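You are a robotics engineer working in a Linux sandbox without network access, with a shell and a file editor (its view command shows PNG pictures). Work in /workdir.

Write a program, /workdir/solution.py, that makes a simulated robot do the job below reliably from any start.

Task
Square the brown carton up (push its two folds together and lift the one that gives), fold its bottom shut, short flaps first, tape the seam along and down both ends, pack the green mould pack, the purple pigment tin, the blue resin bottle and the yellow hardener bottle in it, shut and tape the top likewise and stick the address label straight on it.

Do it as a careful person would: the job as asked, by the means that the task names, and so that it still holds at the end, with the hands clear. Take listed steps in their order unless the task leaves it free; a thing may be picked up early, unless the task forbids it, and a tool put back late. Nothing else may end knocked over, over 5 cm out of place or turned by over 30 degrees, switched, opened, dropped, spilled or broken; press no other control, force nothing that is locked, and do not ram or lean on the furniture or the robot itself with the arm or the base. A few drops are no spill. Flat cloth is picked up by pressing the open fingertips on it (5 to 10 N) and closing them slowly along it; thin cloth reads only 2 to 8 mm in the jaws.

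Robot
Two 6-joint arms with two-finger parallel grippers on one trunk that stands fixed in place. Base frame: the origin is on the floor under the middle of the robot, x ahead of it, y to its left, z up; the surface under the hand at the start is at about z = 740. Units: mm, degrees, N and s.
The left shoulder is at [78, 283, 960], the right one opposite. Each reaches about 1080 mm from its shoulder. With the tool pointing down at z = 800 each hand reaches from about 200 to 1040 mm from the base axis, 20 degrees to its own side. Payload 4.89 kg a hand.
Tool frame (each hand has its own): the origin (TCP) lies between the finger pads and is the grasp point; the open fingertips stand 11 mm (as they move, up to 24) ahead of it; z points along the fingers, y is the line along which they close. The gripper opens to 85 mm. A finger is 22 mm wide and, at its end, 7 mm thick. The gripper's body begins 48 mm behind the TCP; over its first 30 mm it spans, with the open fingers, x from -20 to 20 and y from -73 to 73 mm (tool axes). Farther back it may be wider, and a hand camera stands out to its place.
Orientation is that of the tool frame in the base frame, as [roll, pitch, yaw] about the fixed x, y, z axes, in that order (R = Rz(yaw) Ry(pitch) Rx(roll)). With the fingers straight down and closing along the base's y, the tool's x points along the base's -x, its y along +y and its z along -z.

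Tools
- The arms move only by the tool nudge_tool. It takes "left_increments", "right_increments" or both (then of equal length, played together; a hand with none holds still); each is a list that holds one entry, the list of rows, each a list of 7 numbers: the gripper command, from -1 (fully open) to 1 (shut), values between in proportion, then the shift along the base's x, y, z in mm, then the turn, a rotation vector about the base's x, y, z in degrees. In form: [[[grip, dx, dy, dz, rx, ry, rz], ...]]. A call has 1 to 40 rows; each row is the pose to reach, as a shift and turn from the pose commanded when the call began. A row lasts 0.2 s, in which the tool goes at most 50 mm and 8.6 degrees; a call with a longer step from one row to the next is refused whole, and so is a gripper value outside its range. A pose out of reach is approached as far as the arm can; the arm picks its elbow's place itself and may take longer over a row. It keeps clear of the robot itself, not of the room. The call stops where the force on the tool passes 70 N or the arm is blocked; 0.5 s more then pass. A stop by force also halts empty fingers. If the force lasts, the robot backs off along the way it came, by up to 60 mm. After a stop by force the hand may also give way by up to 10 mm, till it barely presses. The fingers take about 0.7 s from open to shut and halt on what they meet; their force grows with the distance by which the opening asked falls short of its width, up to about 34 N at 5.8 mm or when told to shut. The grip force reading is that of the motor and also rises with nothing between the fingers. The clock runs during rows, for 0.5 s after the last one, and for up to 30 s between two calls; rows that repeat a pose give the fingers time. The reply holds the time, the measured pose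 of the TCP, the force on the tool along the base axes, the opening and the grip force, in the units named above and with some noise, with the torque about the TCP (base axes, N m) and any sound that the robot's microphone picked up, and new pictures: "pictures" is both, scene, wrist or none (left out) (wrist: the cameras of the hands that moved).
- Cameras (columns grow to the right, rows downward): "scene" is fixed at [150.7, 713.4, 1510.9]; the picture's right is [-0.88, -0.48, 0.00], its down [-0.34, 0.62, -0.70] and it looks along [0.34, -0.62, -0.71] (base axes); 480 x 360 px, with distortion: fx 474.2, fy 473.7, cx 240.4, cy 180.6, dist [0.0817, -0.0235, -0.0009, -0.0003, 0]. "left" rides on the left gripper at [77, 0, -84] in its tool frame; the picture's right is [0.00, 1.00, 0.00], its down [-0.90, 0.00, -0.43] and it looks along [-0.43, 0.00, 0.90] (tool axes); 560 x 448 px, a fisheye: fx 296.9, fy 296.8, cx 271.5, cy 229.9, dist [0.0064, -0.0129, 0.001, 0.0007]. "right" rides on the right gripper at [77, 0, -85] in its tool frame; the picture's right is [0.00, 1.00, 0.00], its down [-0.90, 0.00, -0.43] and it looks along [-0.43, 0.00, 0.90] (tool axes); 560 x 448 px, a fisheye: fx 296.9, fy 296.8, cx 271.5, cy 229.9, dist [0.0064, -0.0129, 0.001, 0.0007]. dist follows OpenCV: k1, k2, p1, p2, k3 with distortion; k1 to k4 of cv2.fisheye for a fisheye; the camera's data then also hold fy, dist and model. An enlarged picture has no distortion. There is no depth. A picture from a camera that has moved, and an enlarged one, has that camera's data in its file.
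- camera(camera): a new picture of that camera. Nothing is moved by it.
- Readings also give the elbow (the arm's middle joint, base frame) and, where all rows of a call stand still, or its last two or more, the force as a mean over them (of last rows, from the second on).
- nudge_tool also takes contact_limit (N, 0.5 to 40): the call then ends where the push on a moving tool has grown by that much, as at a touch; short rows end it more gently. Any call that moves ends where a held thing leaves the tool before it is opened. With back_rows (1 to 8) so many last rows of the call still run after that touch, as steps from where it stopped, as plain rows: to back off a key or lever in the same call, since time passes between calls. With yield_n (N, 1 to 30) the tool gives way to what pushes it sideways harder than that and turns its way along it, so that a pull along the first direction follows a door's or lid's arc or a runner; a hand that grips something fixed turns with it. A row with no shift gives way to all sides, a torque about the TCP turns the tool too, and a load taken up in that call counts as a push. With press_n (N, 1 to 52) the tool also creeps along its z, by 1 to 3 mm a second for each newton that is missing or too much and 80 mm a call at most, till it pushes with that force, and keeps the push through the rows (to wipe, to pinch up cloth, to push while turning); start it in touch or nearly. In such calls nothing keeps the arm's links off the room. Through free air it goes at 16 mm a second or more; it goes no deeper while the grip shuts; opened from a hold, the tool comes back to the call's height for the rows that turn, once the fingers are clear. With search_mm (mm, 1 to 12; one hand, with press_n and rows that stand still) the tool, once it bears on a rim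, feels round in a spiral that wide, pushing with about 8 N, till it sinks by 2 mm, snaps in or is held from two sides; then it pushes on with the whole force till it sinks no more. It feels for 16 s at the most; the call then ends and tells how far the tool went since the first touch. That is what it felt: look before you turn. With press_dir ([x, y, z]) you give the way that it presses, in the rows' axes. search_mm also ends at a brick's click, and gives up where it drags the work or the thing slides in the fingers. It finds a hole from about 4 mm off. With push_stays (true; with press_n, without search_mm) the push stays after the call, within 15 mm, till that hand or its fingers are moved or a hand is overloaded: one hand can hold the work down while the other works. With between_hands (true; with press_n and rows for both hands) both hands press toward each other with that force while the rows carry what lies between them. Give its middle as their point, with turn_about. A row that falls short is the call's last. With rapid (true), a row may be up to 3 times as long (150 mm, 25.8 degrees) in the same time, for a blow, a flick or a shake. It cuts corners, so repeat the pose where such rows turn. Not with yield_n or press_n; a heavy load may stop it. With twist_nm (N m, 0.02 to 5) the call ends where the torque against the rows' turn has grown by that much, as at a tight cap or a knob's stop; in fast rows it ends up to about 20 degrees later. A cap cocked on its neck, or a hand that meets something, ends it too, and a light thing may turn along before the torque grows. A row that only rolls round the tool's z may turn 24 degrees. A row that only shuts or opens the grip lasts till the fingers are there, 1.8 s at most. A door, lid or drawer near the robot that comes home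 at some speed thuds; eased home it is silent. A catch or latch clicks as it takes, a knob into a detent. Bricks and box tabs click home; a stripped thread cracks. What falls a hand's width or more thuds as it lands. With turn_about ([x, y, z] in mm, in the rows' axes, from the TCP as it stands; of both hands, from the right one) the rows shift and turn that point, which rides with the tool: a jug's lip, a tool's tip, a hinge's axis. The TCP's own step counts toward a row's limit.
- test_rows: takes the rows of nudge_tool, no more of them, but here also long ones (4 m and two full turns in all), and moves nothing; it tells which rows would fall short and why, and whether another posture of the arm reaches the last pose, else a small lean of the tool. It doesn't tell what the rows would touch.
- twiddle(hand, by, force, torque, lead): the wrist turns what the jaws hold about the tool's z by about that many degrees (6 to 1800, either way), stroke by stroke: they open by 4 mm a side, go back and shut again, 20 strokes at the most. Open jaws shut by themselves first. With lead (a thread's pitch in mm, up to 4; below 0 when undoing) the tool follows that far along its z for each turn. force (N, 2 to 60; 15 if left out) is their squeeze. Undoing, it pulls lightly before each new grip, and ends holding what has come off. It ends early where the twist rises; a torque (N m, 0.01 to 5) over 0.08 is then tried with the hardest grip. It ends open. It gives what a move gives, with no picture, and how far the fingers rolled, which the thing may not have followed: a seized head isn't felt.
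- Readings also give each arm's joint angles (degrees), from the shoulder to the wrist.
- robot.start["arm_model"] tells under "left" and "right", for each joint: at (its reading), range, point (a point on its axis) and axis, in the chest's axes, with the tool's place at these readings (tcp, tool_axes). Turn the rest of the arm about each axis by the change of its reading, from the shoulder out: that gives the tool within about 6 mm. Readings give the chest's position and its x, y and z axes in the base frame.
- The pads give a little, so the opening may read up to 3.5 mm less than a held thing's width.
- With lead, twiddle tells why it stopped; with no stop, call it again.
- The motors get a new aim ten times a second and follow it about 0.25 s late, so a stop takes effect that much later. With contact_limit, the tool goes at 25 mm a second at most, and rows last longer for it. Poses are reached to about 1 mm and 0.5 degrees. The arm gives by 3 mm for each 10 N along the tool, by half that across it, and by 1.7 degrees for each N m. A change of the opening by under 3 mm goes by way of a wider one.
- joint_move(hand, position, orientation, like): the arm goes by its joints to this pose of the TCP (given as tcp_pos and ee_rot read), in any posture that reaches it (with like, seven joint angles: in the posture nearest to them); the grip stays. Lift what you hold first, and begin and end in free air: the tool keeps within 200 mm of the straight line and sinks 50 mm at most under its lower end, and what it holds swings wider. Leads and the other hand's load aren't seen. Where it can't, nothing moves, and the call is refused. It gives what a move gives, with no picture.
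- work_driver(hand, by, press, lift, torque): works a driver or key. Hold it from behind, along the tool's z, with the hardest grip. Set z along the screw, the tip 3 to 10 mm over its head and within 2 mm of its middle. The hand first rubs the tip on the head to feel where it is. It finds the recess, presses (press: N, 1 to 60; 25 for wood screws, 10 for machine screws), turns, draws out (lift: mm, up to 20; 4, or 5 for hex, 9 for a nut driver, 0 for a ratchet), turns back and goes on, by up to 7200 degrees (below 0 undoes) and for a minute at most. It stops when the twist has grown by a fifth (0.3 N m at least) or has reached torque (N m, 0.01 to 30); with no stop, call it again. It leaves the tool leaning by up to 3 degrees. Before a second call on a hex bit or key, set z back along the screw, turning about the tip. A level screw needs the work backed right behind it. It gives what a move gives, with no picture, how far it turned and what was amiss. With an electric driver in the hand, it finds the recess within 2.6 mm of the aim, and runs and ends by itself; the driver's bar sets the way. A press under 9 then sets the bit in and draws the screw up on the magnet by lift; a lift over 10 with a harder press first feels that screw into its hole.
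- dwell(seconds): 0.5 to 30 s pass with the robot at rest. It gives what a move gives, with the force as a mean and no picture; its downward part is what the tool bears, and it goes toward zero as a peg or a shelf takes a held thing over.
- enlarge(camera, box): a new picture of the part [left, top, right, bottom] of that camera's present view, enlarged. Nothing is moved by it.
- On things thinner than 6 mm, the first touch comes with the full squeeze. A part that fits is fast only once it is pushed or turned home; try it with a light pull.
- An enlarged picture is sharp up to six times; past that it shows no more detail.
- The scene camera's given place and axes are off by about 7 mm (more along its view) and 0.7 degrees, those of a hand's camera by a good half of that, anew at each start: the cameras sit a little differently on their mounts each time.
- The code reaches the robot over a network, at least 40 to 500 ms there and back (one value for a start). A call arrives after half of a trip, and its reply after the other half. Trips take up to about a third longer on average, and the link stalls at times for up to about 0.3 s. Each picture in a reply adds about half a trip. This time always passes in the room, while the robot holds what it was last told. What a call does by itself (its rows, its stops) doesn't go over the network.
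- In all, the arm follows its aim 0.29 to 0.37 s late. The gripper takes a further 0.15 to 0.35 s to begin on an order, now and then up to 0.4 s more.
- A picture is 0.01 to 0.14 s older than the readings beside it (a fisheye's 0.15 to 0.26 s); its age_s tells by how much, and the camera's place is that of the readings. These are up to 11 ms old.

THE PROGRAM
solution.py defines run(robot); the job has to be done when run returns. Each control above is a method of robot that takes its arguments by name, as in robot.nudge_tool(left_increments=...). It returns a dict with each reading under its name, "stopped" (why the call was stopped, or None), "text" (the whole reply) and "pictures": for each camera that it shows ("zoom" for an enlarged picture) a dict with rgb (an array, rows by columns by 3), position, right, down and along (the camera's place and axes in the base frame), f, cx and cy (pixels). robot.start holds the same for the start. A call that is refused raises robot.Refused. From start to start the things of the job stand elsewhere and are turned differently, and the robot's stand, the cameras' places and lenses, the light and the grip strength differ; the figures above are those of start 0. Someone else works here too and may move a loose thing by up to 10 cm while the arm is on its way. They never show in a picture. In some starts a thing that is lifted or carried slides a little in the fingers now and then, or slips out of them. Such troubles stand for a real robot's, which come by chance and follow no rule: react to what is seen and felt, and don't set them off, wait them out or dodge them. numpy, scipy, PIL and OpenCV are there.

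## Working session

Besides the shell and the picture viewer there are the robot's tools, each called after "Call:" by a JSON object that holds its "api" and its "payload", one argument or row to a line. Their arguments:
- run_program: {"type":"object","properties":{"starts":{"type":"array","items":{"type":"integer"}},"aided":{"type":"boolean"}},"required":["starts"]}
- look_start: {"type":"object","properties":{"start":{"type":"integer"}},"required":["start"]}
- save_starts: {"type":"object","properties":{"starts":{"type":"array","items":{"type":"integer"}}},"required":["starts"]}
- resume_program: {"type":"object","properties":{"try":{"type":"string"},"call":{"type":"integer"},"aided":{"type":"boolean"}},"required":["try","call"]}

Start 0 reads:
clock: 0.0
left_tcp_pos: [630.6, 358.3, 1082.2]
left_ee_rot: [180.0, 0.0, -180.0]
left_ft_force: [0.1, 0.5, -0.3]
left_ft_torque: [0.02, -0.01, 0.02]
left_opening: 85.4
left_grasp_force: 0.1
left_joint angles: [-7.3, 9.5, 0.0, 88.6, 98.1, 90.0, -7.3]
left_elbow: [129.7, 422.4, 1379.3]
right_tcp_pos: [574.5, -198.6, 1061.5]
right_ee_rot: [180.0, 0.0, 180.0]
right_ft_force: [0.1, 0.2, 0.4]
right_ft_torque: [-0.01, 0.02, 0.0]
right_opening: 85.3
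right_grasp_force: 0.1
right_joint angles: [9.5, 8.1, 0.0, 93.3, 101.4, 90.0, 9.5]
right_elbow: [119.2, -403.7, 1382.5]
chest position: [-0.1, 0.1, 960.1]
chest axes: [[1.0, 0.0, 0.0], [0.0, 1.0, 0.0], [0.0, 0.0, 1.0]]
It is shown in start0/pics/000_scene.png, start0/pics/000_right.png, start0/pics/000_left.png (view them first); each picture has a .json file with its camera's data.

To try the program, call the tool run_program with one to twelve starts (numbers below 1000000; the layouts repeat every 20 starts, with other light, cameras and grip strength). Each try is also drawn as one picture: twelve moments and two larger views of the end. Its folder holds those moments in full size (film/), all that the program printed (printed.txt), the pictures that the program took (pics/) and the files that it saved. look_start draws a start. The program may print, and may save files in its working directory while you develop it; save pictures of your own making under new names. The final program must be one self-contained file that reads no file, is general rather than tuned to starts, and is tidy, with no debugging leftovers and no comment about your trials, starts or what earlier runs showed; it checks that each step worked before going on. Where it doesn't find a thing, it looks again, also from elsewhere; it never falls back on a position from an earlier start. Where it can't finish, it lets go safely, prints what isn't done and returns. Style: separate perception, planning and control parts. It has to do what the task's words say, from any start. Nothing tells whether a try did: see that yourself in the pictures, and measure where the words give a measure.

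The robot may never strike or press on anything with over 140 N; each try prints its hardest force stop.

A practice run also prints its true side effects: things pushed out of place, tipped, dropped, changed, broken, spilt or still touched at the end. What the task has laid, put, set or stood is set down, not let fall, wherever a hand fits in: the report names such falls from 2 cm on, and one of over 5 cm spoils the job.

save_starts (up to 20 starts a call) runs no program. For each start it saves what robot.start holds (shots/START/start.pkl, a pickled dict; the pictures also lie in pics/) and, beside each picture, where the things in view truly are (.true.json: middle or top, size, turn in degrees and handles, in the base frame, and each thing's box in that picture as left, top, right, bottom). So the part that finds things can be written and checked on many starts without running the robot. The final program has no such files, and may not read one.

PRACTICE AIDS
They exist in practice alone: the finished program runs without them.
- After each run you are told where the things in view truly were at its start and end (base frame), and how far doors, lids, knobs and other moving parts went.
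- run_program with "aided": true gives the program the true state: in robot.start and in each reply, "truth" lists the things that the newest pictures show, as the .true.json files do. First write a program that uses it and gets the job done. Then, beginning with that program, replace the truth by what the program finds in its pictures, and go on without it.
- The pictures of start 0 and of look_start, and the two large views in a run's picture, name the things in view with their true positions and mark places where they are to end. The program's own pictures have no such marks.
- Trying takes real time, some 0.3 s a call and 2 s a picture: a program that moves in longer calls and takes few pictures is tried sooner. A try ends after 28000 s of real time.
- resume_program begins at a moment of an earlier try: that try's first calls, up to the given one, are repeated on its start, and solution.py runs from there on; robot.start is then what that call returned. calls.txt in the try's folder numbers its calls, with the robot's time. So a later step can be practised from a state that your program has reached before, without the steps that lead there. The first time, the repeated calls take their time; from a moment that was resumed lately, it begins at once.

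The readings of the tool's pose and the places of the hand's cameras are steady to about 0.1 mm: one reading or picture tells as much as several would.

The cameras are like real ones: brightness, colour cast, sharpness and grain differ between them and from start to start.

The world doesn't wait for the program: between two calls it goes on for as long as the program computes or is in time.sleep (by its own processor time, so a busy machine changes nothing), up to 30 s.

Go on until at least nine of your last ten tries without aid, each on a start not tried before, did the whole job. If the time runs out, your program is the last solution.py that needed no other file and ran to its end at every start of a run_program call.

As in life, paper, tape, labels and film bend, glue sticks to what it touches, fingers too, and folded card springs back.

```bash
cd /workdir; ls -laR . | head -50; cat start0/pics/*.json; nproc; free -g; python3 -V; pip list 2>/dev/null
```

```text
.:
total 16
drwxr-xr-x  4 agent agent 4096 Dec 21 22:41 .
drwxr-xr-x 22 root  root  4096 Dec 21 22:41 ..
drwxr-xr-x  2 agent agent 4096 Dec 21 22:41 pics
drwxr-xr-x  3 agent agent 4096 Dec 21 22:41 start0

./pics:
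total 8
drwxr-xr-x 2 agent agent 4096 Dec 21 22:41 .
drwxr-xr-x 4 agent agent 4096 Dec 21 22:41 ..

./start0:
total 12
drwxr-xr-x 3 agent agent 4096 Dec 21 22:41 .
drwxr-xr-x 4 agent agent 4096 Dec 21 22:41 ..
drwxr-xr-x 2 agent agent 4096 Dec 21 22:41 pics

./start0/pics:
total 908
drwxr-xr-x 2 agent agent   4096 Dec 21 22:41 .
drwxr-xr-x 3 agent agent   4096 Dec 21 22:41 ..
-rw-r--r-- 1 agent agent    266 Jan  1  1970 000_left.json
-rw-r--r-- 1 agent agent 332001 Jan  1  1970 000_left.png
-rw-r--r-- 1 agent agent    267 Jan  1  1970 000_right.json
-rw-r--r-- 1 agent agent 317182 Jan  1  1970 000_right.png
-rw-r--r-- 1 agent agent    276 Jan  1  1970 000_scene.json
-rw-r--r-- 1 agent agent 253443 Jan  1  1970 000_scene.png
{"position": [553.4, 359.6, 1164.2], "right": [0.0013, 1.0, 0.0015], "down": [0.903, -0.0018, 0.4298], "along": [0.4298, 0.0008, -0.903], "f": 296.9, "cx": 271.5, "cy": 229.9, "fy": 296.8, "dist": [0.0064, -0.0129, 0.001, 0.0007], "model": "fisheye", "age_s": 0.201}{"position": [499.1, -198.2, 1145.6], "right": [0.0017, 1.0, 0.0013], "down": [0.903, -0.0021, 0.4297], "along": [0.4297, 0.0004, -0.903], "f": 296.9, "cx": 271.5, "cy": 229.9, "fy": 296.8, "dist": [0.0064, -0.0129, 0.001, 0.0007], "model": "fisheye", "age_s": 0.182}{"position": [150.7, 713.4, 1510.9], "right": [-0.878, -0.4787, 0.0], "down": [-0.3401, 0.6238, -0.7037], "along": [0.3369, -0.6178, -0.7105], "f": 474.2, "cx": 240.4, "cy": 180.6, "fy": 473.7, "dist": [0.0817, -0.0235, -0.0009, -0.0003, 0], "model": "radial", "age_s": 0.069}2
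               total        used        free      shared  buff/cache   available
Mem:               3           0           3           0           0           3
Swap:              0           0           0
Python 3.13.15
```

View /workdir/start0/pics/000_scene.png

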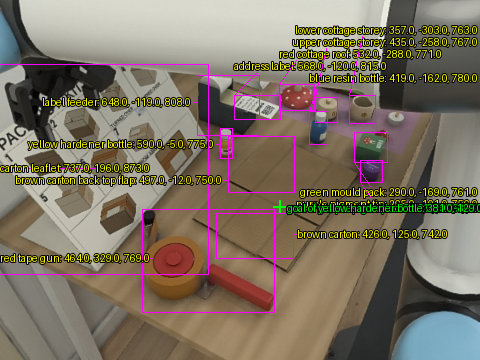

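View /workdir/start0/pics/000_right.png

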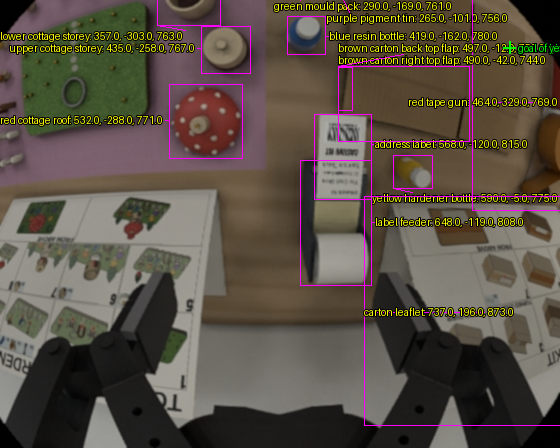

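View /workdir/start0/pics/000_left.png

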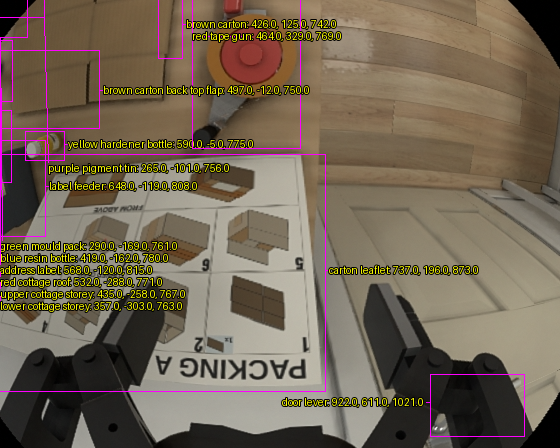

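Call:
{"api": "save_starts", "payload": {
  "starts": [0,1,2,3,4,5,6,7,8,9,10,11,12,13,14,15,16,17,18,19]
}}

```text
shots/0: start.pkl, pics/000_scene.true.json, pics/000_right.true.json, pics/000_left.true.json
shots/1: start.pkl, pics/000_scene.true.json, pics/000_right.true.json, pics/000_left.true.json
shots/2: start.pkl, pics/000_scene.true.json, pics/000_right.true.json, pics/000_left.true.json
shots/3: start.pkl, pics/000_scene.true.json, pics/000_right.true.json, pics/000_left.true.json
shots/4: start.pkl, pics/000_scene.true.json, pics/000_right.true.json, pics/000_left.true.json
shots/5: start.pkl, pics/000_scene.true.json, pics/000_right.true.json, pics/000_left.true.json
shots/6: start.pkl, pics/000_scene.true.json, pics/000_right.true.json, pics/000_left.true.json
shots/7: start.pkl, pics/000_scene.true.json, pics/000_right.true.json, pics/000_left.true.json
shots/8: start.pkl, pics/000_scene.true.json, pics/000_right.true.json, pics/000_left.true.json
shots/9: start.pkl, pics/000_scene.true.json, pics/000_right.true.json, pics/000_left.true.json
shots/10: start.pkl, pics/000_scene.true.json, pics/000_right.true.json, pics/000_left.true.json
shots/11: start.pkl, pics/000_scene.true.json, pics/000_right.true.json, pics/000_left.true.json
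shots/12: start.pkl, pics/000_scene.true.json, pics/000_right.true.json, pics/000_left.true.json
shots/13: start.pkl, pics/000_scene.true.json, pics/000_right.true.json, pics/000_left.true.json
shots/14: start.pkl, pics/000_scene.true.json, pics/000_right.true.json, pics/000_left.true.json
shots/15: start.pkl, pics/000_scene.true.json, pics/000_right.true.json, pics/000_left.true.json
shots/16: start.pkl, pics/000_scene.true.json, pics/000_right.true.json, pics/000_left.true.json
shots/17: start.pkl, pics/000_scene.true.json, pics/000_right.true.json, pics/000_left.true.json
shots/18: start.pkl, pics/000_scene.true.json, pics/000_right.true.json, pics/000_left.true.json
shots/19: start.pkl, pics/000_scene.true.json, pics/000_right.true.json, pics/000_left.true.json
```

Call:
{"api": "look_start", "payload": {
  "start": 1
}}

```text
clock: 0.0
left_tcp_pos: [576.5, 216.4, 1059.1]
left_ee_rot: [180.0, 0.0, -179.9]
left_ft_force: [-0.1, 0.2, -0.2]
left_ft_torque: [0.01, -0.06, 0.01]
left_opening: 85.3
left_grasp_force: 0.1
left_joint angles: [7.5, 7.5, 0.0, 94.4, 101.9, 90.0, 7.6]
left_elbow: [115.0, 407.1, 1379.9]
right_tcp_pos: [561.9, -387.8, 1035.7]
right_ee_rot: [-179.9, 0.0, -179.9]
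right_ft_force: [-0.5, 0.6, 0.1]
right_ft_torque: [0.03, -0.01, 0.0]
right_opening: 85.2
right_grasp_force: 0.0
right_joint angles: [-11.8, 1.0, 0.0, 104.9, 105.9, 90.1, -11.8]
right_elbow: [69.3, -415.4, 1387.1]
chest position: [-0.0, -0.1, 960.2]
chest axes: [[1.0, 0.0004, 0.0], [-0.0004, 1.0, 0.0], [0.0, 0.0, 1.0]]
pictures: runs/002_start1/pics/000_scene.png, runs/002_start1/pics/000_right.png, runs/002_start1/pics/000_left.png
```

```bash
cd /workdir; cat shots/0/pics/000_scene.true.json; echo; python3 -c "
import pickle
s=pickle.load(open('shots/0/start.pkl','rb'))
for k,v in s.items():
    if k=='pictures':
        for c,p in v.items(): print(c,{a:(b if a!='rgb' else b.shape) for a,b in p.items()})
    else: print(k,v)
"; python3 -c "import numpy, scipy, cv2, PIL; print(numpy.__version__, scipy.__version__, cv2.__version__, PIL.__version__)"; python3 -c "import matplotlib"; python3 -c "import torch"; python3 -c "import sklearn"; which gcc cc g++
```

```text
{"time_s": 0.0, "things": [{"name": "brown carton", "centre": [426.0, 125.0, 742.0], "size": [190.0, 101.0, 4.0], "yaw": -96.0, "tilt": 0, "foot_top_z": [740.0, 743.0], "box": [216, 213, 293, 258]}, {"name": "green mould pack", "centre": [290.0, -169.0, 761.0], "size": [55.0, 55.0, 42.0], "yaw": -87.0, "tilt": 0, "foot_top_z": [740.0, 782.0], "box": [354, 132, 387, 162]}, {"name": "brown carton inside", "top": [381.0, 129.0, 808.0], "size": [178.0, 118.0], "yaw": -96.0}, {"name": "purple pigment tin", "centre": [265.0, -101.0, 756.0], "size": [41.0, 41.0, 32.0], "yaw": 173.0, "tilt": 0, "foot_top_z": [740.0, 772.0], "box": [360, 160, 382, 182]}, {"name": "blue resin bottle", "centre": [419.0, -162.0, 780.0], "size": [38.0, 38.0, 80.0], "yaw": -58.0, "tilt": 0, "foot_top_z": [740.0, 820.0], "box": [309, 111, 327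, 144]}, {"name": "yellow hardener bottle", "centre": [590.0, -5.0, 775.0], "size": [31.0, 31.0, 70.0], "yaw": -137.0, "tilt": 0, "foot_top_z": [740.0, 810.0], "box": [220, 128, 232, 158]}, {"name": "address label", "centre": [568.0, -120.0, 815.0], "size": [54.0, 100.0, 0.0], "yaw": -90.0, "tilt": 0, "foot_top_z": [813.0, 816.0], "box": [234, 95, 280, 119]}, {"name": "label feeder", "centre": [648.0, -119.0, 808.0], "size": [72.0, 140.0, 136.0], "yaw": -90.0, "tilt": 0, "foot_top_z": [740.0, 876.0], "box": [197, 75, 259, 135]}, {"name": "red cottage roof", "centre": [532.0, -288.0, 771.0], "size": [94.0, 94.0, 62.0], "yaw": -90.0, "tilt": 0, "foot_top_z": [740.0, 802.0], "box": [279, 84, 314, 110]}, {"name": "carton leaflet", "centre": [737.0, 196.0, 873.0], "size": [420.0, 193.0, 265.0], "yaw": -88.0, "tilt": 0, "foot_top_z": [740.0, 1005.0], "box": [-6, 64, 208, 274]}, {"name": "upper cottage storey", "centre": [435.0, -258.0, 767.0], "size": [57.0, 57.0, 54.0], "yaw": -110.0, "tilt": 0, "foot_top_z": [740.0, 794.0], "box": [315, 97, 337, 122]}, {"name": "red tape gun", "centre": [464.0, 329.0, 769.0], "size": [307.0, 125.0, 58.0], "yaw": -2.0, "tilt": 0, "foot_top_z": [740.0, 798.0], "handles": [[370.0, 315.0, 769.0]], "box": [142, 209, 274, 312]}, {"name": "brown carton right top flap", "centre": [490.0, -42.0, 744.0], "handles": [[515.0, -44.0, 744.0]], "moves": "turns", "axis": [-0.1, -0.99, 0.03], "pivot": [457.0, -39.0, 744.0], "now": -0.0, "shut_open": [90.0, 0.0]}, {"name": "brown carton back top flap", "centre": [497.0, -12.0, 750.0], "handles": [[521.0, -15.0, 750.0]], "moves": "turns", "axis": [0.1, 1.0, 0.0], "pivot": [464.0, -9.0, 750.0], "now": 0.0, "shut_open": [90.0, 0.0], "box": [228, 136, 294, 192]}, {"name": "lower cottage storey", "centre": [357.0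, -303.0, 763.0], "size": [58.0, 57.0, 46.0], "yaw": -75.0, "tilt": 0, "foot_top_z": [740.0, 786.0], "box": [349, 95, 375, 123]}, {"name": "door lever", "centre": [922.0, 611.0, 1021.0], "handles": [[844.0, 642.0, 1022.0]], "moves": "turns", "axis": [-1.0, 0.0, 0.0], "pivot": [902.0, 572.0, 1020.0], "now": -0.0, "shut_open": [0.0, 40.0]}]}
stopped None
text clock: 0.0
left_tcp_pos: [630.6, 358.3, 1082.2]
left_ee_rot: [180.0, 0.0, -180.0]
left_ft_force: [0.1, 0.5, -0.3]
left_ft_torque: [0.02, -0.01, 0.02]
left_opening: 85.4
left_grasp_force: 0.1
left_joint angles: [-7.3, 9.5, 0.0, 88.6, 98.1, 90.0, -7.3]
left_elbow: [129.7, 422.4, 1379.3]
right_tcp_pos: [574.5, -198.6, 1061.5]
right_ee_rot: [180.0, 0.0, 180.0]
right_ft_force: [0.1, 0.2, 0.4]
right_ft_torque: [-0.01, 0.02, 0.0]
right_opening: 85.3
right_grasp_force: 0.1
right_joint angles: [9.5, 8.1, 0.0, 93.3, 101.4, 90.0, 9.5]
right_elbow: [119.2, -403.7, 1382.5]
chest position: [-0.1, 0.1, 960.1]
chest axes: [[1.0, 0.0, 0.0], [0.0, 1.0, 0.0], [0.0, 0.0, 1.0]]
clock 0.0
left_tcp_pos [630.6, 358.3, 1082.2]
left_ee_rot [180.0, 0.0, -180.0]
left_ft_force [0.1, 0.5, -0.3]
left_ft_torque [0.02, -0.01, 0.02]
left_opening 85.4
left_grasp_force 0.1
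left_joint angles [-7.3, 9.5, 0.0, 88.6, 98.1, 90.0, -7.3]
left_elbow [129.7, 422.4, 1379.3]
right_tcp_pos [574.5, -198.6, 1061.5]
right_ee_rot [180.0, 0.0, 180.0]
right_ft_force [0.1, 0.2, 0.4]
right_ft_torque [-0.01, 0.02, 0.0]
right_opening 85.3
right_grasp_force 0.1
right_joint angles [9.5, 8.1, 0.0, 93.3, 101.4, 90.0, 9.5]
right_elbow [119.2, -403.7, 1382.5]
chest position [-0.1, 0.1, 960.1]
chest axes [[1.0, 0.0, 0.0], [0.0, 1.0, 0.0], [0.0, 0.0, 1.0]]
scene {'position': array([ 150.7,  713.4, 1510.9]), 'right': array([-0.878 , -0.4787,  0.    ]), 'down': array([-0.3401,  0.6238, -0.7037]), 'along': array([ 0.3369, -0.6178, -0.7105]), 'f': 474.2, 'cx': 240.4, 'cy': 180.6, 'fy': 473.7, 'dist': array([ 0.0817, -0.0235, -0.0009, -0.0003,  0.    ]), 'model': 'radial', 'age_s': 0.069, 'rgb': (360, 480, 3)}
right {'position': array([ 499.1, -198.2, 1145.6]), 'right': array([0.0017, 1.    , 0.0013]), 'down': array([ 0.903 , -0.0021,  0.4297]), 'along': array([ 4.297e-01,  4.000e-04, -9.030e-01]), 'f': 296.9, 'cx': 271.5, 'cy': 229.9, 'fy': 296.8, 'dist': array([ 0.0064, -0.0129,  0.001 ,  0.0007]), 'model': 'fisheye', 'age_s': 0.182, 'rgb': (448, 560, 3)}
left {'position': array([ 553.4,  359.6, 1164.2]), 'right': array([0.0013, 1.    , 0.0015]), 'down': array([ 0.903 , -0.0018,  0.4298]), 'along': array([ 4.298e-01,  8.000e-04, -9.030e-01]), 'f': 296.9, 'cx': 271.5, 'cy': 229.9, 'fy': 296.8, 'dist': array([ 0.0064, -0.0129,  0.001 ,  0.0007]), 'model': 'fisheye', 'age_s': 0.201, 'rgb': (448, 560, 3)}
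arm_model {'left': {'at': [-7.33, 9.45, 0.0, 88.64, 98.1, 89.98, -7.33], 'range': [[-170.0, 170.0], [-95.0, 112.0], [0.0, 0.0], [2.0, 164.0], [-66.0, 273.0], [-170.0, 170.0], [-175.0, 175.0]], 'point': [[60.0, 420.0, 0.0], [77.6, 283.1, 0.0], [77.6, 283.1, 0.0], [130.1, 422.0, 419.2], [515.0, 471.5, 364.1], [531.3, 345.5, 364.1], [630.5, 358.3, 264.1]], 'axis': [[0.0, 0.0, -1.0], [-0.1277, 0.9918, 0.0], [0.0, 0.0, 0.0], [-0.1277, 0.9918, 0.0], [0.1277, -0.9918, 0.0], [0.9918, 0.1277, 0.0002], [-0.0003, 0.0003, 1.0]], 'slides': [False, False, False, False, False, False, False], 'tcp': [630.5, 358.2, 122.1], 'tool_axes': [[-1.0, -0.0002, -0.0003], [-0.0002, 1.0, -0.0003], [0.0003, -0.0003, -1.0]]}, 'right': {'at': [9.45, 8.08, 0.0, 93.29, 101.37, 90.0, 9.45], 'range': [[-170.0, 170.0], [-95.0, 112.0], [0.0, 0.0], [2.0, 164.0], [-66.0, 273.0], [-170.0, 170.0], [-175.0, 175.0]], 'point': [[60.0, -420.0, 0.0], [37.3, -283.9, 0.0], [37.3, -283.9, 0.0], [117.8, -403.3, 420.8], [496.8, -340.2, 343.5], [476.0, -214.9, 343.5], [574.6, -198.5, 243.5]], 'axis': [[0.0, 0.0, 1.0], [-0.1642, 0.9864, 0.0], [0.0, 0.0, 0.0], [-0.1642, 0.9864, 0.0], [0.1642, -0.9864, 0.0], [-0.9864, -0.1642, 0.0], [0.0, 0.0, -1.0]], 'slides': [False, False, False, False, False, False, False], 'tcp': [574.6, -198.5, 101.5], 'tool_axes': [[-1.0, 0.0, 0.0], [0.0, 1.0, 0.0], [0.0, 0.0, -1.0]]}}
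2.3.5 1.16.1 4.12.0 12.3.0Traceback (most recent call last):
  File "<string>", line 1, in <module>
    import matplotlib
ModuleNotFoundError: No module named 'matplotlib'
Traceback (most recent call last):
  File "<string>", line 1, in <module>
    import torch
ModuleNotFoundError: No module named 'torch'
Traceback (most recent call last):
  File "<string>", line 1, in <module>
    import sklearn
ModuleNotFoundError: No module named 'sklearn'
which: no gcc in (/usr/local/sbin:/usr/local/bin:/usr/sbin:/usr/bin:/sbin:/bin)
which: no cc in (/usr/local/sbin:/usr/local/bin:/usr/sbin:/usr/bin:/sbin:/bin)
which: no g++ in (/usr/local/sbin:/usr/local/bin:/usr/sbin:/usr/bin:/sbin:/bin)
```

```bash
cd /workdir; mkdir -p v; python3 -c "
from PIL import Image
for part in range(2):
  W=Image.new('RGB',(480*4,360*3))
  for i in range(10):
    W.paste(Image.open(f'shots/{part*10+i}/pics/000_scene.png'),(480*(i%4),360*(i//4)))
  W.save(f'v/scenes{part}.png')
"
```

```text
(no output)
```

View /workdir/v/scenes0.png

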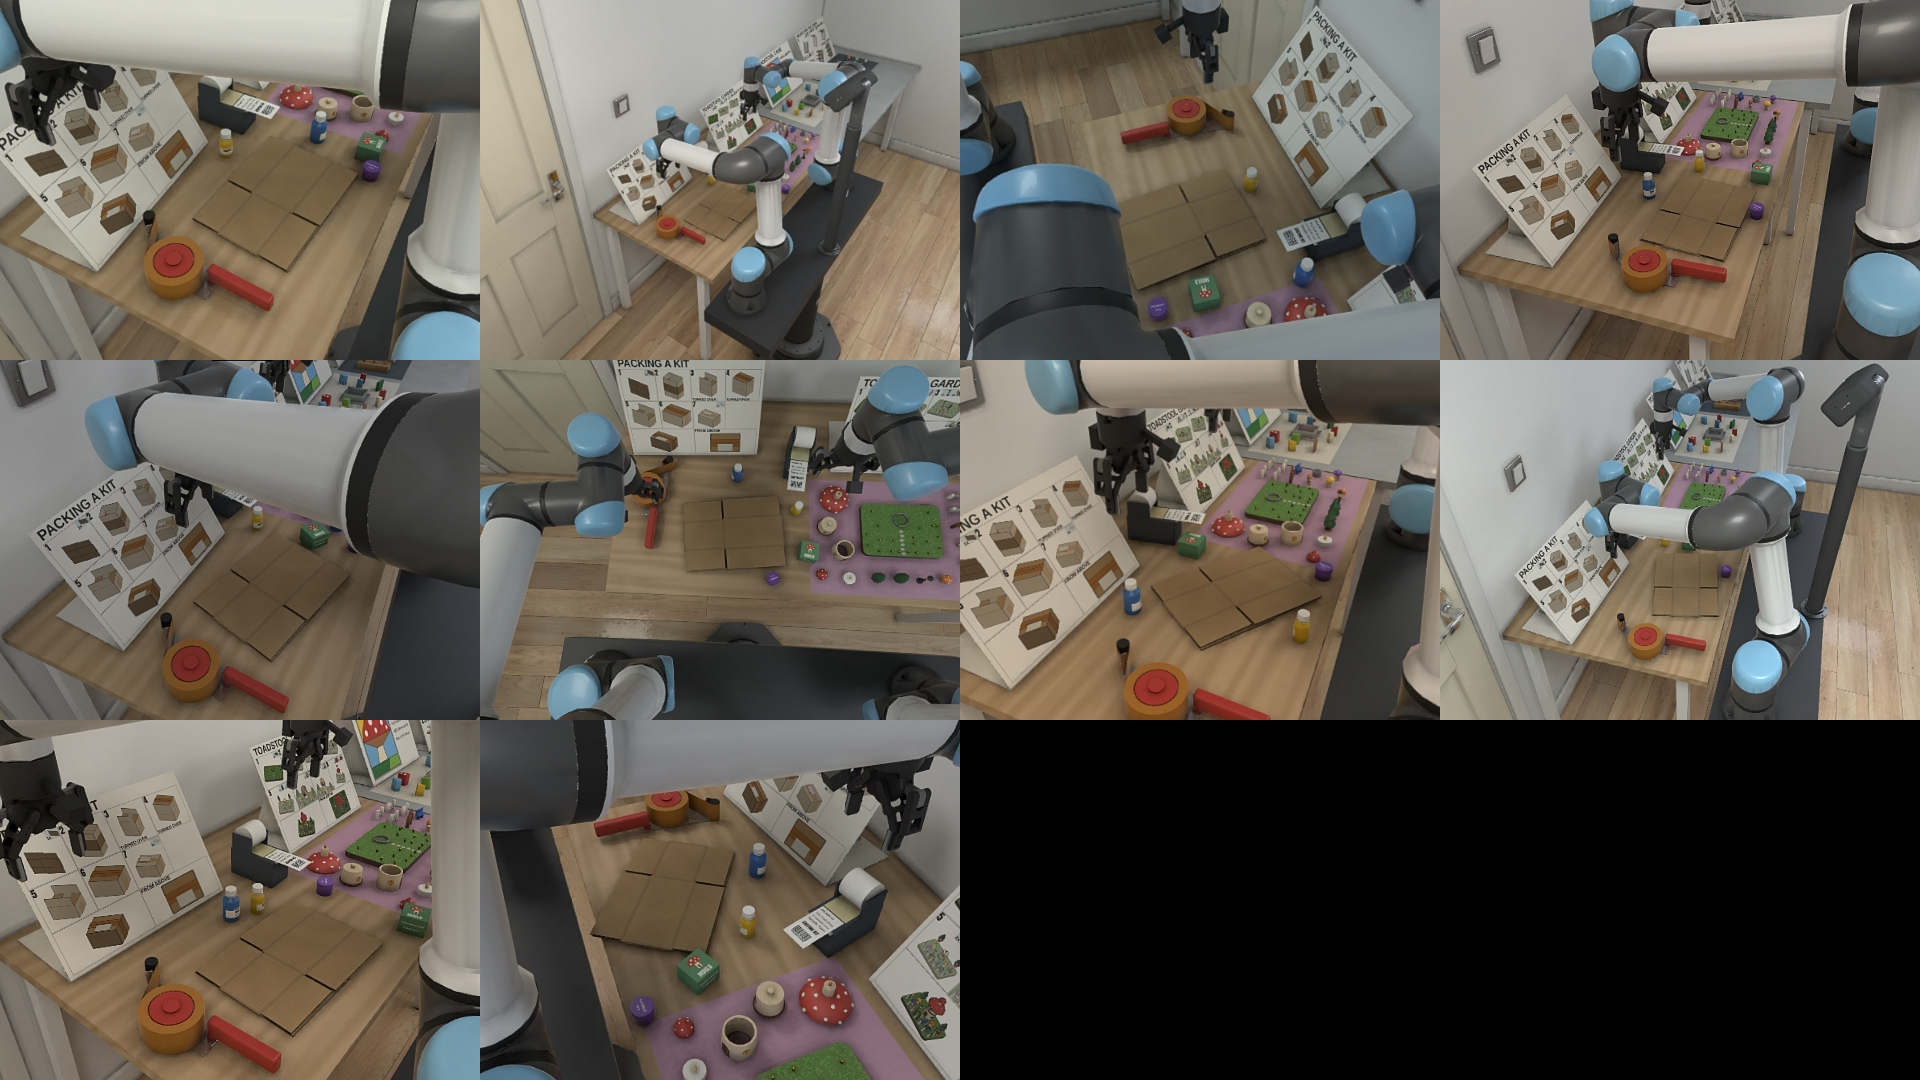

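```bash
cd /workdir; python3 -c "
import json,glob,collections,pickle
T=collections.defaultdict(dict)
for s in range(20):
    for f in glob.glob(f'shots/{s}/pics/*.true.json'):
        for t in json.load(open(f))['things']:
            T[t['name']][s]=t
for n in T:
    print('==',n, len(T[n]))
    if any(k in n for k in ['carton','mould','pigment','bottle','label','tape']):
      for s,t in sorted(T[n].items()):
        print('  ',s,{k:v for k,v in t.items() if k not in('name','box')}) if s<20 else 0
" > v/truth.txt; grep == v/truth.txt; grep -A20 -E '== (brown carton [0-9]|red tape gun|label feeder|carton leaflet)' v/truth.txt
```

```text
== brown carton 18
== green mould pack 20
== brown carton inside 20
== purple pigment tin 20
== blue resin bottle 20
== yellow hardener bottle 20
== address label 20
== label feeder 16
== red cottage roof 18
== carton leaflet 13
== upper cottage storey 19
== red tape gun 20
== brown carton right top flap 3
== brown carton back top flap 9
== lower cottage storey 13
== door lever 2
== brown carton left top flap 11
== garden base 4
== garden leaflet 6
== brown carton left bottom flap 7
== brown carton front bottom flap 4
== brown carton left wall 10
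== red turret top 7
== battery tea light 3
== brown carton front top flap 5
== brown carton right wall 3
== brown carton right bottom flap 1
== brown carton back bottom flap 3
== brown carton back wall 2
== light switch rocker 2
== fir tree 1
== brown carton 18
   0 {'centre': [426.0, 125.0, 742.0], 'size': [190.0, 101.0, 4.0], 'yaw': -96.0, 'tilt': 0, 'foot_top_z': [740.0, 743.0]}
   1 {'centre': [447.0, 82.0, 742.0], 'size': [190.0, 101.0, 4.0], 'yaw': -90.0, 'tilt': 0, 'foot_top_z': [740.0, 743.0]}
   2 {'centre': [531.0, 69.0, 742.0], 'size': [190.0, 101.0, 4.0], 'yaw': -175.0, 'tilt': 0, 'foot_top_z': [740.0, 743.0]}
   3 {'centre': [484.0, 70.0, 742.0], 'size': [190.0, 101.0, 4.0], 'yaw': -93.0, 'tilt': 0, 'foot_top_z': [740.0, 743.0]}
   4 {'centre': [441.0, 20.0, 742.0], 'size': [190.0, 101.0, 4.0], 'yaw': -106.0, 'tilt': 0, 'foot_top_z': [740.0, 743.0]}
   5 {'centre': [495.0, 154.0, 742.0], 'size': [190.0, 101.0, 4.0], 'yaw': -84.0, 'tilt': 0, 'foot_top_z': [740.0, 743.0]}
   6 {'centre': [452.0, -28.0, 742.0], 'size': [190.0, 101.0, 4.0], 'yaw': -125.0, 'tilt': 0, 'foot_top_z': [740.0, 743.0]}
   7 {'centre': [353.0, 8.0, 742.0], 'size': [190.0, 101.0, 4.0], 'yaw': -76.0, 'tilt': 0, 'foot_top_z': [740.0, 743.0]}
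   8 {'centre': [442.0, 194.0, 742.0], 'size': [190.0, 101.0, 4.0], 'yaw': -93.0, 'tilt': 0, 'foot_top_z': [740.0, 743.0]}
   9 {'centre': [401.0, 133.0, 742.0], 'size': [190.0, 101.0, 4.0], 'yaw': -125.0, 'tilt': 0, 'foot_top_z': [740.0, 743.0]}
   10 {'centre': [474.0, 111.0, 742.0], 'size': [190.0, 101.0, 4.0], 'yaw': -87.0, 'tilt': 0, 'foot_top_z': [740.0, 743.0]}
   11 {'centre': [679.0, 92.0, 742.0], 'size': [190.0, 101.0, 4.0], 'yaw': -82.0, 'tilt': 0, 'foot_top_z': [740.0, 743.0]}
   13 {'centre': [522.0, 211.0, 742.0], 'size': [190.0, 101.0, 4.0], 'yaw': -84.0, 'tilt': 0, 'foot_top_z': [740.0, 743.0]}
   14 {'centre': [392.0, 197.0, 742.0], 'size': [190.0, 101.0, 4.0], 'yaw': -113.0, 'tilt': 0, 'foot_top_z': [740.0, 743.0]}
   15 {'centre': [531.0, 115.0, 742.0], 'size': [190.0, 101.0, 4.0], 'yaw': -62.0, 'tilt': 0, 'foot_top_z': [740.0, 743.0]}
   17 {'centre': [504.0, 107.0, 742.0], 'size': [190.0, 101.0, 4.0], 'yaw': -101.0, 'tilt': 0, 'foot_top_z': [740.0, 743.0]}
   18 {'centre': [498.0, 145.0, 742.0], 'size': [190.0, 101.0, 4.0], 'yaw': -71.0, 'tilt': 0, 'foot_top_z': [740.0, 743.0]}
   19 {'centre': [451.0, 26.0, 742.0], 'size': [190.0, 101.0, 4.0], 'yaw': -84.0, 'tilt': 0, 'foot_top_z': [740.0, 743.0]}
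== green mould pack 20
   0 {'centre': [290.0, -169.0, 761.0], 'size': [55.0, 55.0, 42.0], 'yaw': -87.0, 'tilt': 0, 'foot_top_z': [740.0, 782.0]}
--
== label feeder 16
   0 {'centre': [648.0, -119.0, 808.0], 'size': [72.0, 140.0, 136.0], 'yaw': -90.0, 'tilt': 0, 'foot_top_z': [740.0, 876.0]}
   1 {'centre': [726.0, -220.0, 808.0], 'size': [72.0, 140.0, 136.0], 'yaw': -106.0, 'tilt': 0, 'foot_top_z': [740.0, 876.0]}
   2 {'centre': [767.0, -88.0, 808.0], 'size': [72.0, 140.0, 136.0], 'yaw': -90.0, 'tilt': 0, 'foot_top_z': [740.0, 876.0]}
   3 {'centre': [735.0, -189.0, 808.0], 'size': [72.0, 140.0, 136.0], 'yaw': -86.0, 'tilt': 0, 'foot_top_z': [740.0, 876.0]}
   4 {'centre': [694.0, -274.0, 808.0], 'size': [72.0, 140.0, 136.0], 'yaw': -101.0, 'tilt': 0, 'foot_top_z': [740.0, 876.0]}
   5 {'centre': [759.0, -113.0, 808.0], 'size': [72.0, 140.0, 136.0], 'yaw': -96.0, 'tilt': 0, 'foot_top_z': [740.0, 876.0]}
   6 {'centre': [695.0, -222.0, 808.0], 'size': [72.0, 140.0, 136.0], 'yaw': -79.0, 'tilt': 0, 'foot_top_z': [740.0, 876.0]}
   8 {'centre': [682.0, -93.0, 808.0], 'size': [72.0, 140.0, 136.0], 'yaw': -90.0, 'tilt': 0, 'foot_top_z': [740.0, 876.0]}
   9 {'centre': [639.0, -160.0, 808.0], 'size': [72.0, 140.0, 136.0], 'yaw': -77.0, 'tilt': 0, 'foot_top_z': [740.0, 876.0]}
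   10 {'centre': [723.0, -123.0, 808.0], 'size': [72.0, 140.0, 136.0], 'yaw': -94.0, 'tilt': 0, 'foot_top_z': [740.0, 876.0]}
   12 {'centre': [742.0, -127.0, 808.0], 'size': [72.0, 140.0, 136.0], 'yaw': -80.0, 'tilt': 0, 'foot_top_z': [740.0, 876.0]}
   13 {'centre': [746.0, -56.0, 808.0], 'size': [72.0, 140.0, 136.0], 'yaw': -119.0, 'tilt': 0, 'foot_top_z': [740.0, 876.0]}
   14 {'centre': [699.0, -80.0, 808.0], 'size': [72.0, 140.0, 136.0], 'yaw': -91.0, 'tilt': 0, 'foot_top_z': [740.0, 876.0]}
   15 {'centre': [647.0, -160.0, 808.0], 'size': [72.0, 140.0, 136.0], 'yaw': -95.0, 'tilt': 0, 'foot_top_z': [740.0, 876.0]}
   18 {'centre': [793.0, -75.0, 808.0], 'size': [72.0, 140.0, 136.0], 'yaw': -109.0, 'tilt': 0, 'foot_top_z': [740.0, 876.0]}
   19 {'centre': [757.0, -264.0, 808.0], 'size': [72.0, 140.0, 136.0], 'yaw': -94.0, 'tilt': 0, 'foot_top_z': [740.0, 876.0]}
== red cottage roof 18
== carton leaflet 13
   0 {'centre': [737.0, 196.0, 873.0], 'size': [420.0, 193.0, 265.0], 'yaw': -88.0, 'tilt': 0, 'foot_top_z': [740.0, 1005.0]}
   1 {'centre': [811.0, 110.0, 873.0], 'size': [420.0, 193.0, 265.0], 'yaw': -88.0, 'tilt': 0, 'foot_top_z': [740.0, 1005.0]}
   4 {'centre': [726.0, 38.0, 873.0], 'size': [420.0, 193.0, 265.0], 'yaw': -93.0, 'tilt': 0, 'foot_top_z': [740.0, 1005.0]}
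   6 {'centre': [767.0, 128.0, 873.0], 'size': [420.0, 193.0, 265.0], 'yaw': -92.0, 'tilt': 0, 'foot_top_z': [740.0, 1005.0]}
   7 {'centre': [727.0, 95.0, 873.0], 'size': [420.0, 193.0, 265.0], 'yaw': -96.0, 'tilt': 0, 'foot_top_z': [740.0, 1005.0]}
   8 {'centre': [811.0, 231.0, 873.0], 'size': [420.0, 193.0, 265.0], 'yaw': -92.0, 'tilt': 0, 'foot_top_z': [740.0, 1005.0]}
   9 {'centre': [744.0, 185.0, 873.0], 'size': [420.0, 193.0, 265.0], 'yaw': -81.0, 'tilt': 0, 'foot_top_z': [740.0, 1005.0]}
   10 {'centre': [818.0, 193.0, 873.0], 'size': [420.0, 193.0, 265.0], 'yaw': -91.0, 'tilt': 0, 'foot_top_z': [740.0, 1005.0]}
   11 {'centre': [824.0, 345.0, 873.0], 'size': [420.0, 193.0, 265.0], 'yaw': -45.0, 'tilt': 0, 'foot_top_z': [740.0, 1005.0]}
   12 {'centre': [818.0, 196.0, 873.0], 'size': [420.0, 193.0, 265.0], 'yaw': -90.0, 'tilt': 0, 'foot_top_z': [740.0, 1005.0]}
   14 {'centre': [786.0, 257.0, 873.0], 'size': [420.0, 193.0, 265.0], 'yaw': -90.0, 'tilt': 0, 'foot_top_z': [740.0, 1005.0]}
   16 {'centre': [833.0, 419.0, 873.0], 'size': [420.0, 193.0, 265.0], 'yaw': -45.0, 'tilt': 0, 'foot_top_z': [740.0, 1005.0]}
   19 {'centre': [825.0, 21.0, 873.0], 'size': [420.0, 193.0, 265.0], 'yaw': -90.0, 'tilt': 0, 'foot_top_z': [740.0, 1005.0]}
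== upper cottage storey 19
== red tape gun 20
   0 {'centre': [464.0, 329.0, 769.0], 'size': [307.0, 125.0, 58.0], 'yaw': -2.0, 'tilt': 0, 'foot_top_z': [740.0, 798.0], 'handles': [[370.0, 315.0, 769.0]]}
   1 {'centre': [538.0, 261.0, 769.0], 'size': [307.0, 125.0, 58.0], 'yaw': -1.0, 'tilt': 0, 'foot_top_z': [740.0, 798.0], 'handles': [[444.0, 246.0, 769.0]]}
   2 {'centre': [540.0, 376.0, 769.0], 'size': [307.0, 125.0, 58.0], 'yaw': 0.0, 'tilt': 0, 'foot_top_z': [740.0, 798.0], 'handles': [[447.0, 358.0, 769.0]]}
   3 {'centre': [503.0, 263.0, 769.0], 'size': [307.0, 125.0, 58.0], 'yaw': 3.0, 'tilt': 0, 'foot_top_z': [740.0, 798.0], 'handles': [[410.0, 242.0, 769.0]]}
   4 {'centre': [445.0, 231.0, 769.0], 'size': [307.0, 125.0, 58.0], 'yaw': -4.0, 'tilt': 0, 'foot_top_z': [740.0, 798.0], 'handles': [[351.0, 220.0, 769.0]]}
   5 {'centre': [590.0, 364.0, 769.0], 'size': [307.0, 125.0, 58.0], 'yaw': -3.0, 'tilt': 0, 'foot_top_z': [740.0, 798.0], 'handles': [[496.0, 351.0, 769.0]]}
   6 {'centre': [388.0, 258.0, 769.0], 'size': [307.0, 125.0, 58.0], 'yaw': -1.0, 'tilt': 0, 'foot_top_z': [740.0, 798.0], 'handles': [[294.0, 242.0, 769.0]]}
   7 {'centre': [382.0, 245.0, 769.0], 'size': [307.0, 125.0, 58.0], 'yaw': 2.0, 'tilt': 0, 'foot_top_z': [740.0, 798.0], 'handles': [[289.0, 225.0, 769.0]]}
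   8 {'centre': [459.0, 393.0, 769.0], 'size': [307.0, 125.0, 58.0], 'yaw': 3.0, 'tilt': 0, 'foot_top_z': [740.0, 798.0], 'handles': [[367.0, 371.0, 769.0]]}
   9 {'centre': [411.0, 333.0, 769.0], 'size': [307.0, 125.0, 58.0], 'yaw': 0.0, 'tilt': 0, 'foot_top_z': [740.0, 798.0], 'handles': [[317.0, 315.0, 769.0]]}
   10 {'centre': [471.0, 333.0, 769.0], 'size': [307.0, 125.0, 58.0], 'yaw': -5.0, 'tilt': 0, 'foot_top_z': [740.0, 798.0], 'handles': [[377.0, 323.0, 769.0]]}
   11 {'centre': [476.0, 239.0, 769.0], 'size': [307.0, 125.0, 58.0], 'yaw': 49.0, 'tilt': 0, 'foot_top_z': [740.0, 798.0], 'handles': [[428.0, 157.0, 769.0]]}
   12 {'centre': [420.0, 328.0, 769.0], 'size': [307.0, 125.0, 58.0], 'yaw': -3.0, 'tilt': 0, 'foot_top_z': [740.0, 798.0], 'handles': [[326.0, 315.0, 769.0]]}
   13 {'centre': [558.0, 433.0, 769.0], 'size': [307.0, 125.0, 58.0], 'yaw': 5.0, 'tilt': 0, 'foot_top_z': [740.0, 798.0], 'handles': [[466.0, 407.0, 769.0]]}
   14 {'centre': [502.0, 434.0, 769.0], 'size': [307.0, 125.0, 58.0], 'yaw': -2.0, 'tilt': 0, 'foot_top_z': [740.0, 798.0], 'handles': [[408.0, 420.0, 769.0]]}
   15 {'centre': [544.0, 325.0, 769.0], 'size': [307.0, 125.0, 58.0], 'yaw': 1.0, 'tilt': 0, 'foot_top_z': [740.0, 798.0], 'handles': [[451.0, 306.0, 769.0]]}
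   16 {'centre': [527.0, 334.0, 769.0], 'size': [307.0, 125.0, 58.0], 'yaw': 34.0, 'tilt': 0, 'foot_top_z': [740.0, 798.0], 'handles': [[459.0, 267.0, 769.0]]}
   17 {'centre': [501.0, 316.0, 769.0], 'size': [307.0, 125.0, 58.0], 'yaw': -3.0, 'tilt': 0, 'foot_top_z': [740.0, 798.0], 'handles': [[407.0, 303.0, 769.0]]}
   18 {'centre': [596.0, 379.0, 769.0], 'size': [307.0, 125.0, 58.0], 'yaw': 8.0, 'tilt': 0, 'foot_top_z': [740.0, 798.0], 'handles': [[506.0, 348.0, 769.0]]}
   19 {'centre': [438.0, 232.0, 769.0], 'size': [307.0, 125.0, 58.0], 'yaw': -6.0, 'tilt': 0, 'foot_top_z': [740.0, 798.0], 'handles': [[344.0, 224.0, 769.0]]}
```

View /workdir/v/scenes1.png

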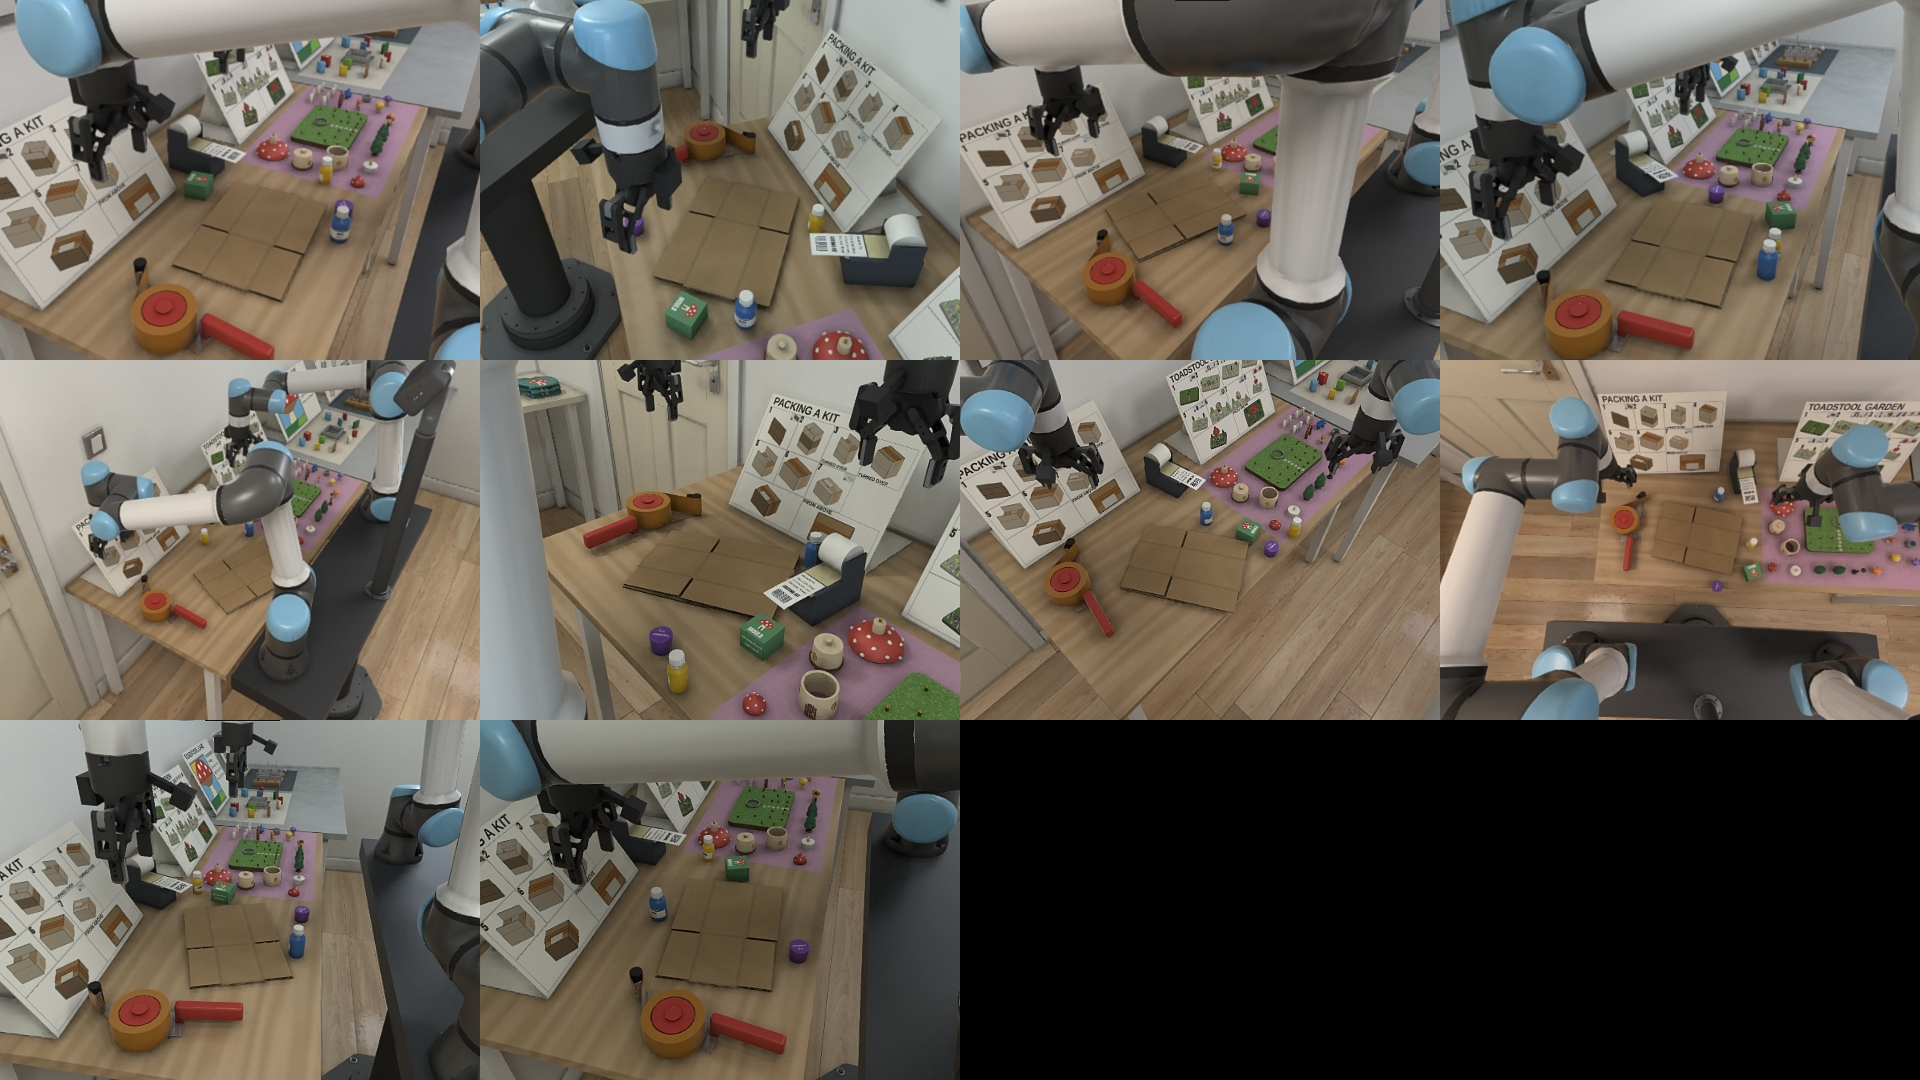

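```bash
cd /workdir; python3 - <<'E'
import json,glob,collections,pickle
T=collections.defaultdict(dict)
for s in range(20):
    for f in glob.glob(f'shots/{s}/pics/*.true.json'):
        for t in json.load(open(f))['things']:
            T[s][t['name']]=t
def c(s,n):
    t=T[s].get(n)
    if not t: return '-'
    p=t.get('centre',t.get('top'))
    return '%4d,%4d,%4d'%(p[0],p[1],t.get('yaw',0))
for s in range(20):
    print(s,' | '.join(c(s,n) for n in ['brown carton','brown carton inside','green mould pack','purple pigment tin','blue resin bottle','yellow hardener bottle','address label']))
for s in range(20):
  for n,t in T[s].items():
    if 'carton ' in n and 'moves' in t and s in (0,1,2,3,5,9,17): print(s,n[13:],t['centre'],t['handles'],t['axis'],t['pivot'],t['now'],t['shut_open'])
E
```

```text
0  426, 125, -96 |  381, 129, -96 |  290,-169, -87 |  265,-101, 173 |  419,-162, -58 |  590,  -5,-137 |  568,-120, -90
1  447,  82, -90 |  402,  82, -90 |  417,-212, 111 |  272,-282, -17 |  498,-220,  26 |  616,-124,  17 |  649,-198,-106
2  531,  69,-175 |  527, 113,-175 |  449,-122, 175 |  349,-123,  -8 |  663,-154, 180 |  655, 114, 112 |  687, -88, -90
3  484,  70, -93 |  440,  72, -93 |  357,-225, -91 |  335, -40, 156 |  656, -36,-128 |  556,-219,  -7 |  655,-194, -86
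4  441,  20,-106 |  398,  32,-106 |  390,-250,-125 |  282,-272,  17 |  349,-330,  19 |  552,-232,-113 |  615,-259,-101
5  495, 154, -84 |  450, 149, -84 |  448,-148, -98 |  358, -38, 113 |  700,  83, 147 |  586,-111, 102 |  680,-104, -96
6  452, -28,-125 |  416,  -2,-125 |  574,-193,   1 |  245,-230, 162 |  595,  67, -66 |  242,   0,  55 |  616,-237, -79
7  353,   8, -76 |  310,  -3, -76 |  411,-268, -83 |  237,-143, 139 |  655,-331, -73 |  512,-246,  64 |  614,-210,-102
8  442, 194, -93 |  397, 196, -93 |  293,-125,-169 |  514,-128, 120 |  622,  98, -92 |  593,  40, -61 |  602, -93, -90
9  401, 133,-125 |  364, 159,-125 |  342,-155,  23 |  227,-192, -87 |  565,  61,  60 |  471, -91,-114 |  561,-178, -77
10  474, 111, -87 |  429, 109, -87 |  665, -31,  99 |  328,-104, 121 |  314, -23,-163 |  409,-216,  91 |  644,-118, -94
11  679,  92, -82 |  635,  86, -82 |  701,-196, -93 |  490, -50, 116 |  796,-151,   6 |  842, 118,-129 |  904,  32, -67
12 - |  502, 137,-108 |  430,-161,  30 |  315, -61, -83 |  350,  60,-162 |  573,-186,-161 |  663,-141, -80
13  522, 211, -84 |  478, 206, -84 |  367, -32, -60 |  537, -66, 101 |  347, 164,  -3 |  350, 107,-133 |  676, -18,-119
14  392, 197,-113 |  351, 215,-113 |  351, -91, -99 |  252, -48, 139 |  477, -74,  87 |  601,  67,  38 |  619, -78, -91
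15  531, 115, -62 |  491,  94, -62 |  482,-159, -86 |  347, -49, 129 |  735, -64,  78 |  319,-136,-179 |  567,-153, -95
16 - |  594, 123,-105 |  725,-134, -34 |  662,-194, 132 |  781, -10, -19 |  725,-269,  35 |  896,  44, -36
17  504, 107,-101 |  460, 116,-101 |  359,-163, 109 |  302, -33, -16 |  656, -38, 175 |  467,-161,-101 |  659,-142, -80
18  498, 145, -71 |  456, 130, -71 |  589,-123, 168 |  353, -55,  58 |  358, 105,  37 |  674,-144,-117 |  717, -49,-109
19  451,  26, -84 |  406,  21, -84 |  480,-241, 111 |  291,   0,-160 |  614, -40, 168 |  571,-292, 148 |  677,-258, -94
0 right top flap [490.0, -42.0, 744.0] [[515.0, -44.0, 744.0]] [-0.1, -0.99, 0.03] [457.0, -39.0, 744.0] -0.0 [90.0, 0.0]
0 back top flap [497.0, -12.0, 750.0] [[521.0, -15.0, 750.0]] [0.1, 1.0, 0.0] [464.0, -9.0, 750.0] 0.0 [90.0, 0.0]
1 left top flap [527.0, 112.0, 748.0] [[552.0, 112.0, 748.0]] [0.0, 1.0, -0.03] [494.0, 112.0, 748.0] 0.0 [90.0, 0.0]
2 left bottom flap [555.0, 151.0, 748.0] [[532.0, 174.0, 749.0]] [-1.0, -0.08, 0.03] [557.0, 118.0, 748.0] 0.0 [90.0, 0.0]
2 front bottom flap [524.0, 152.0, 742.0] [[553.0, 180.0, 742.0]] [1.0, 0.08, 0.0] [527.0, 119.0, 742.0] 0.0 [90.0, 0.0]Traceback (most recent call last):
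  File "<stdin>", line 16, in <module>
KeyError: 'handles'
```

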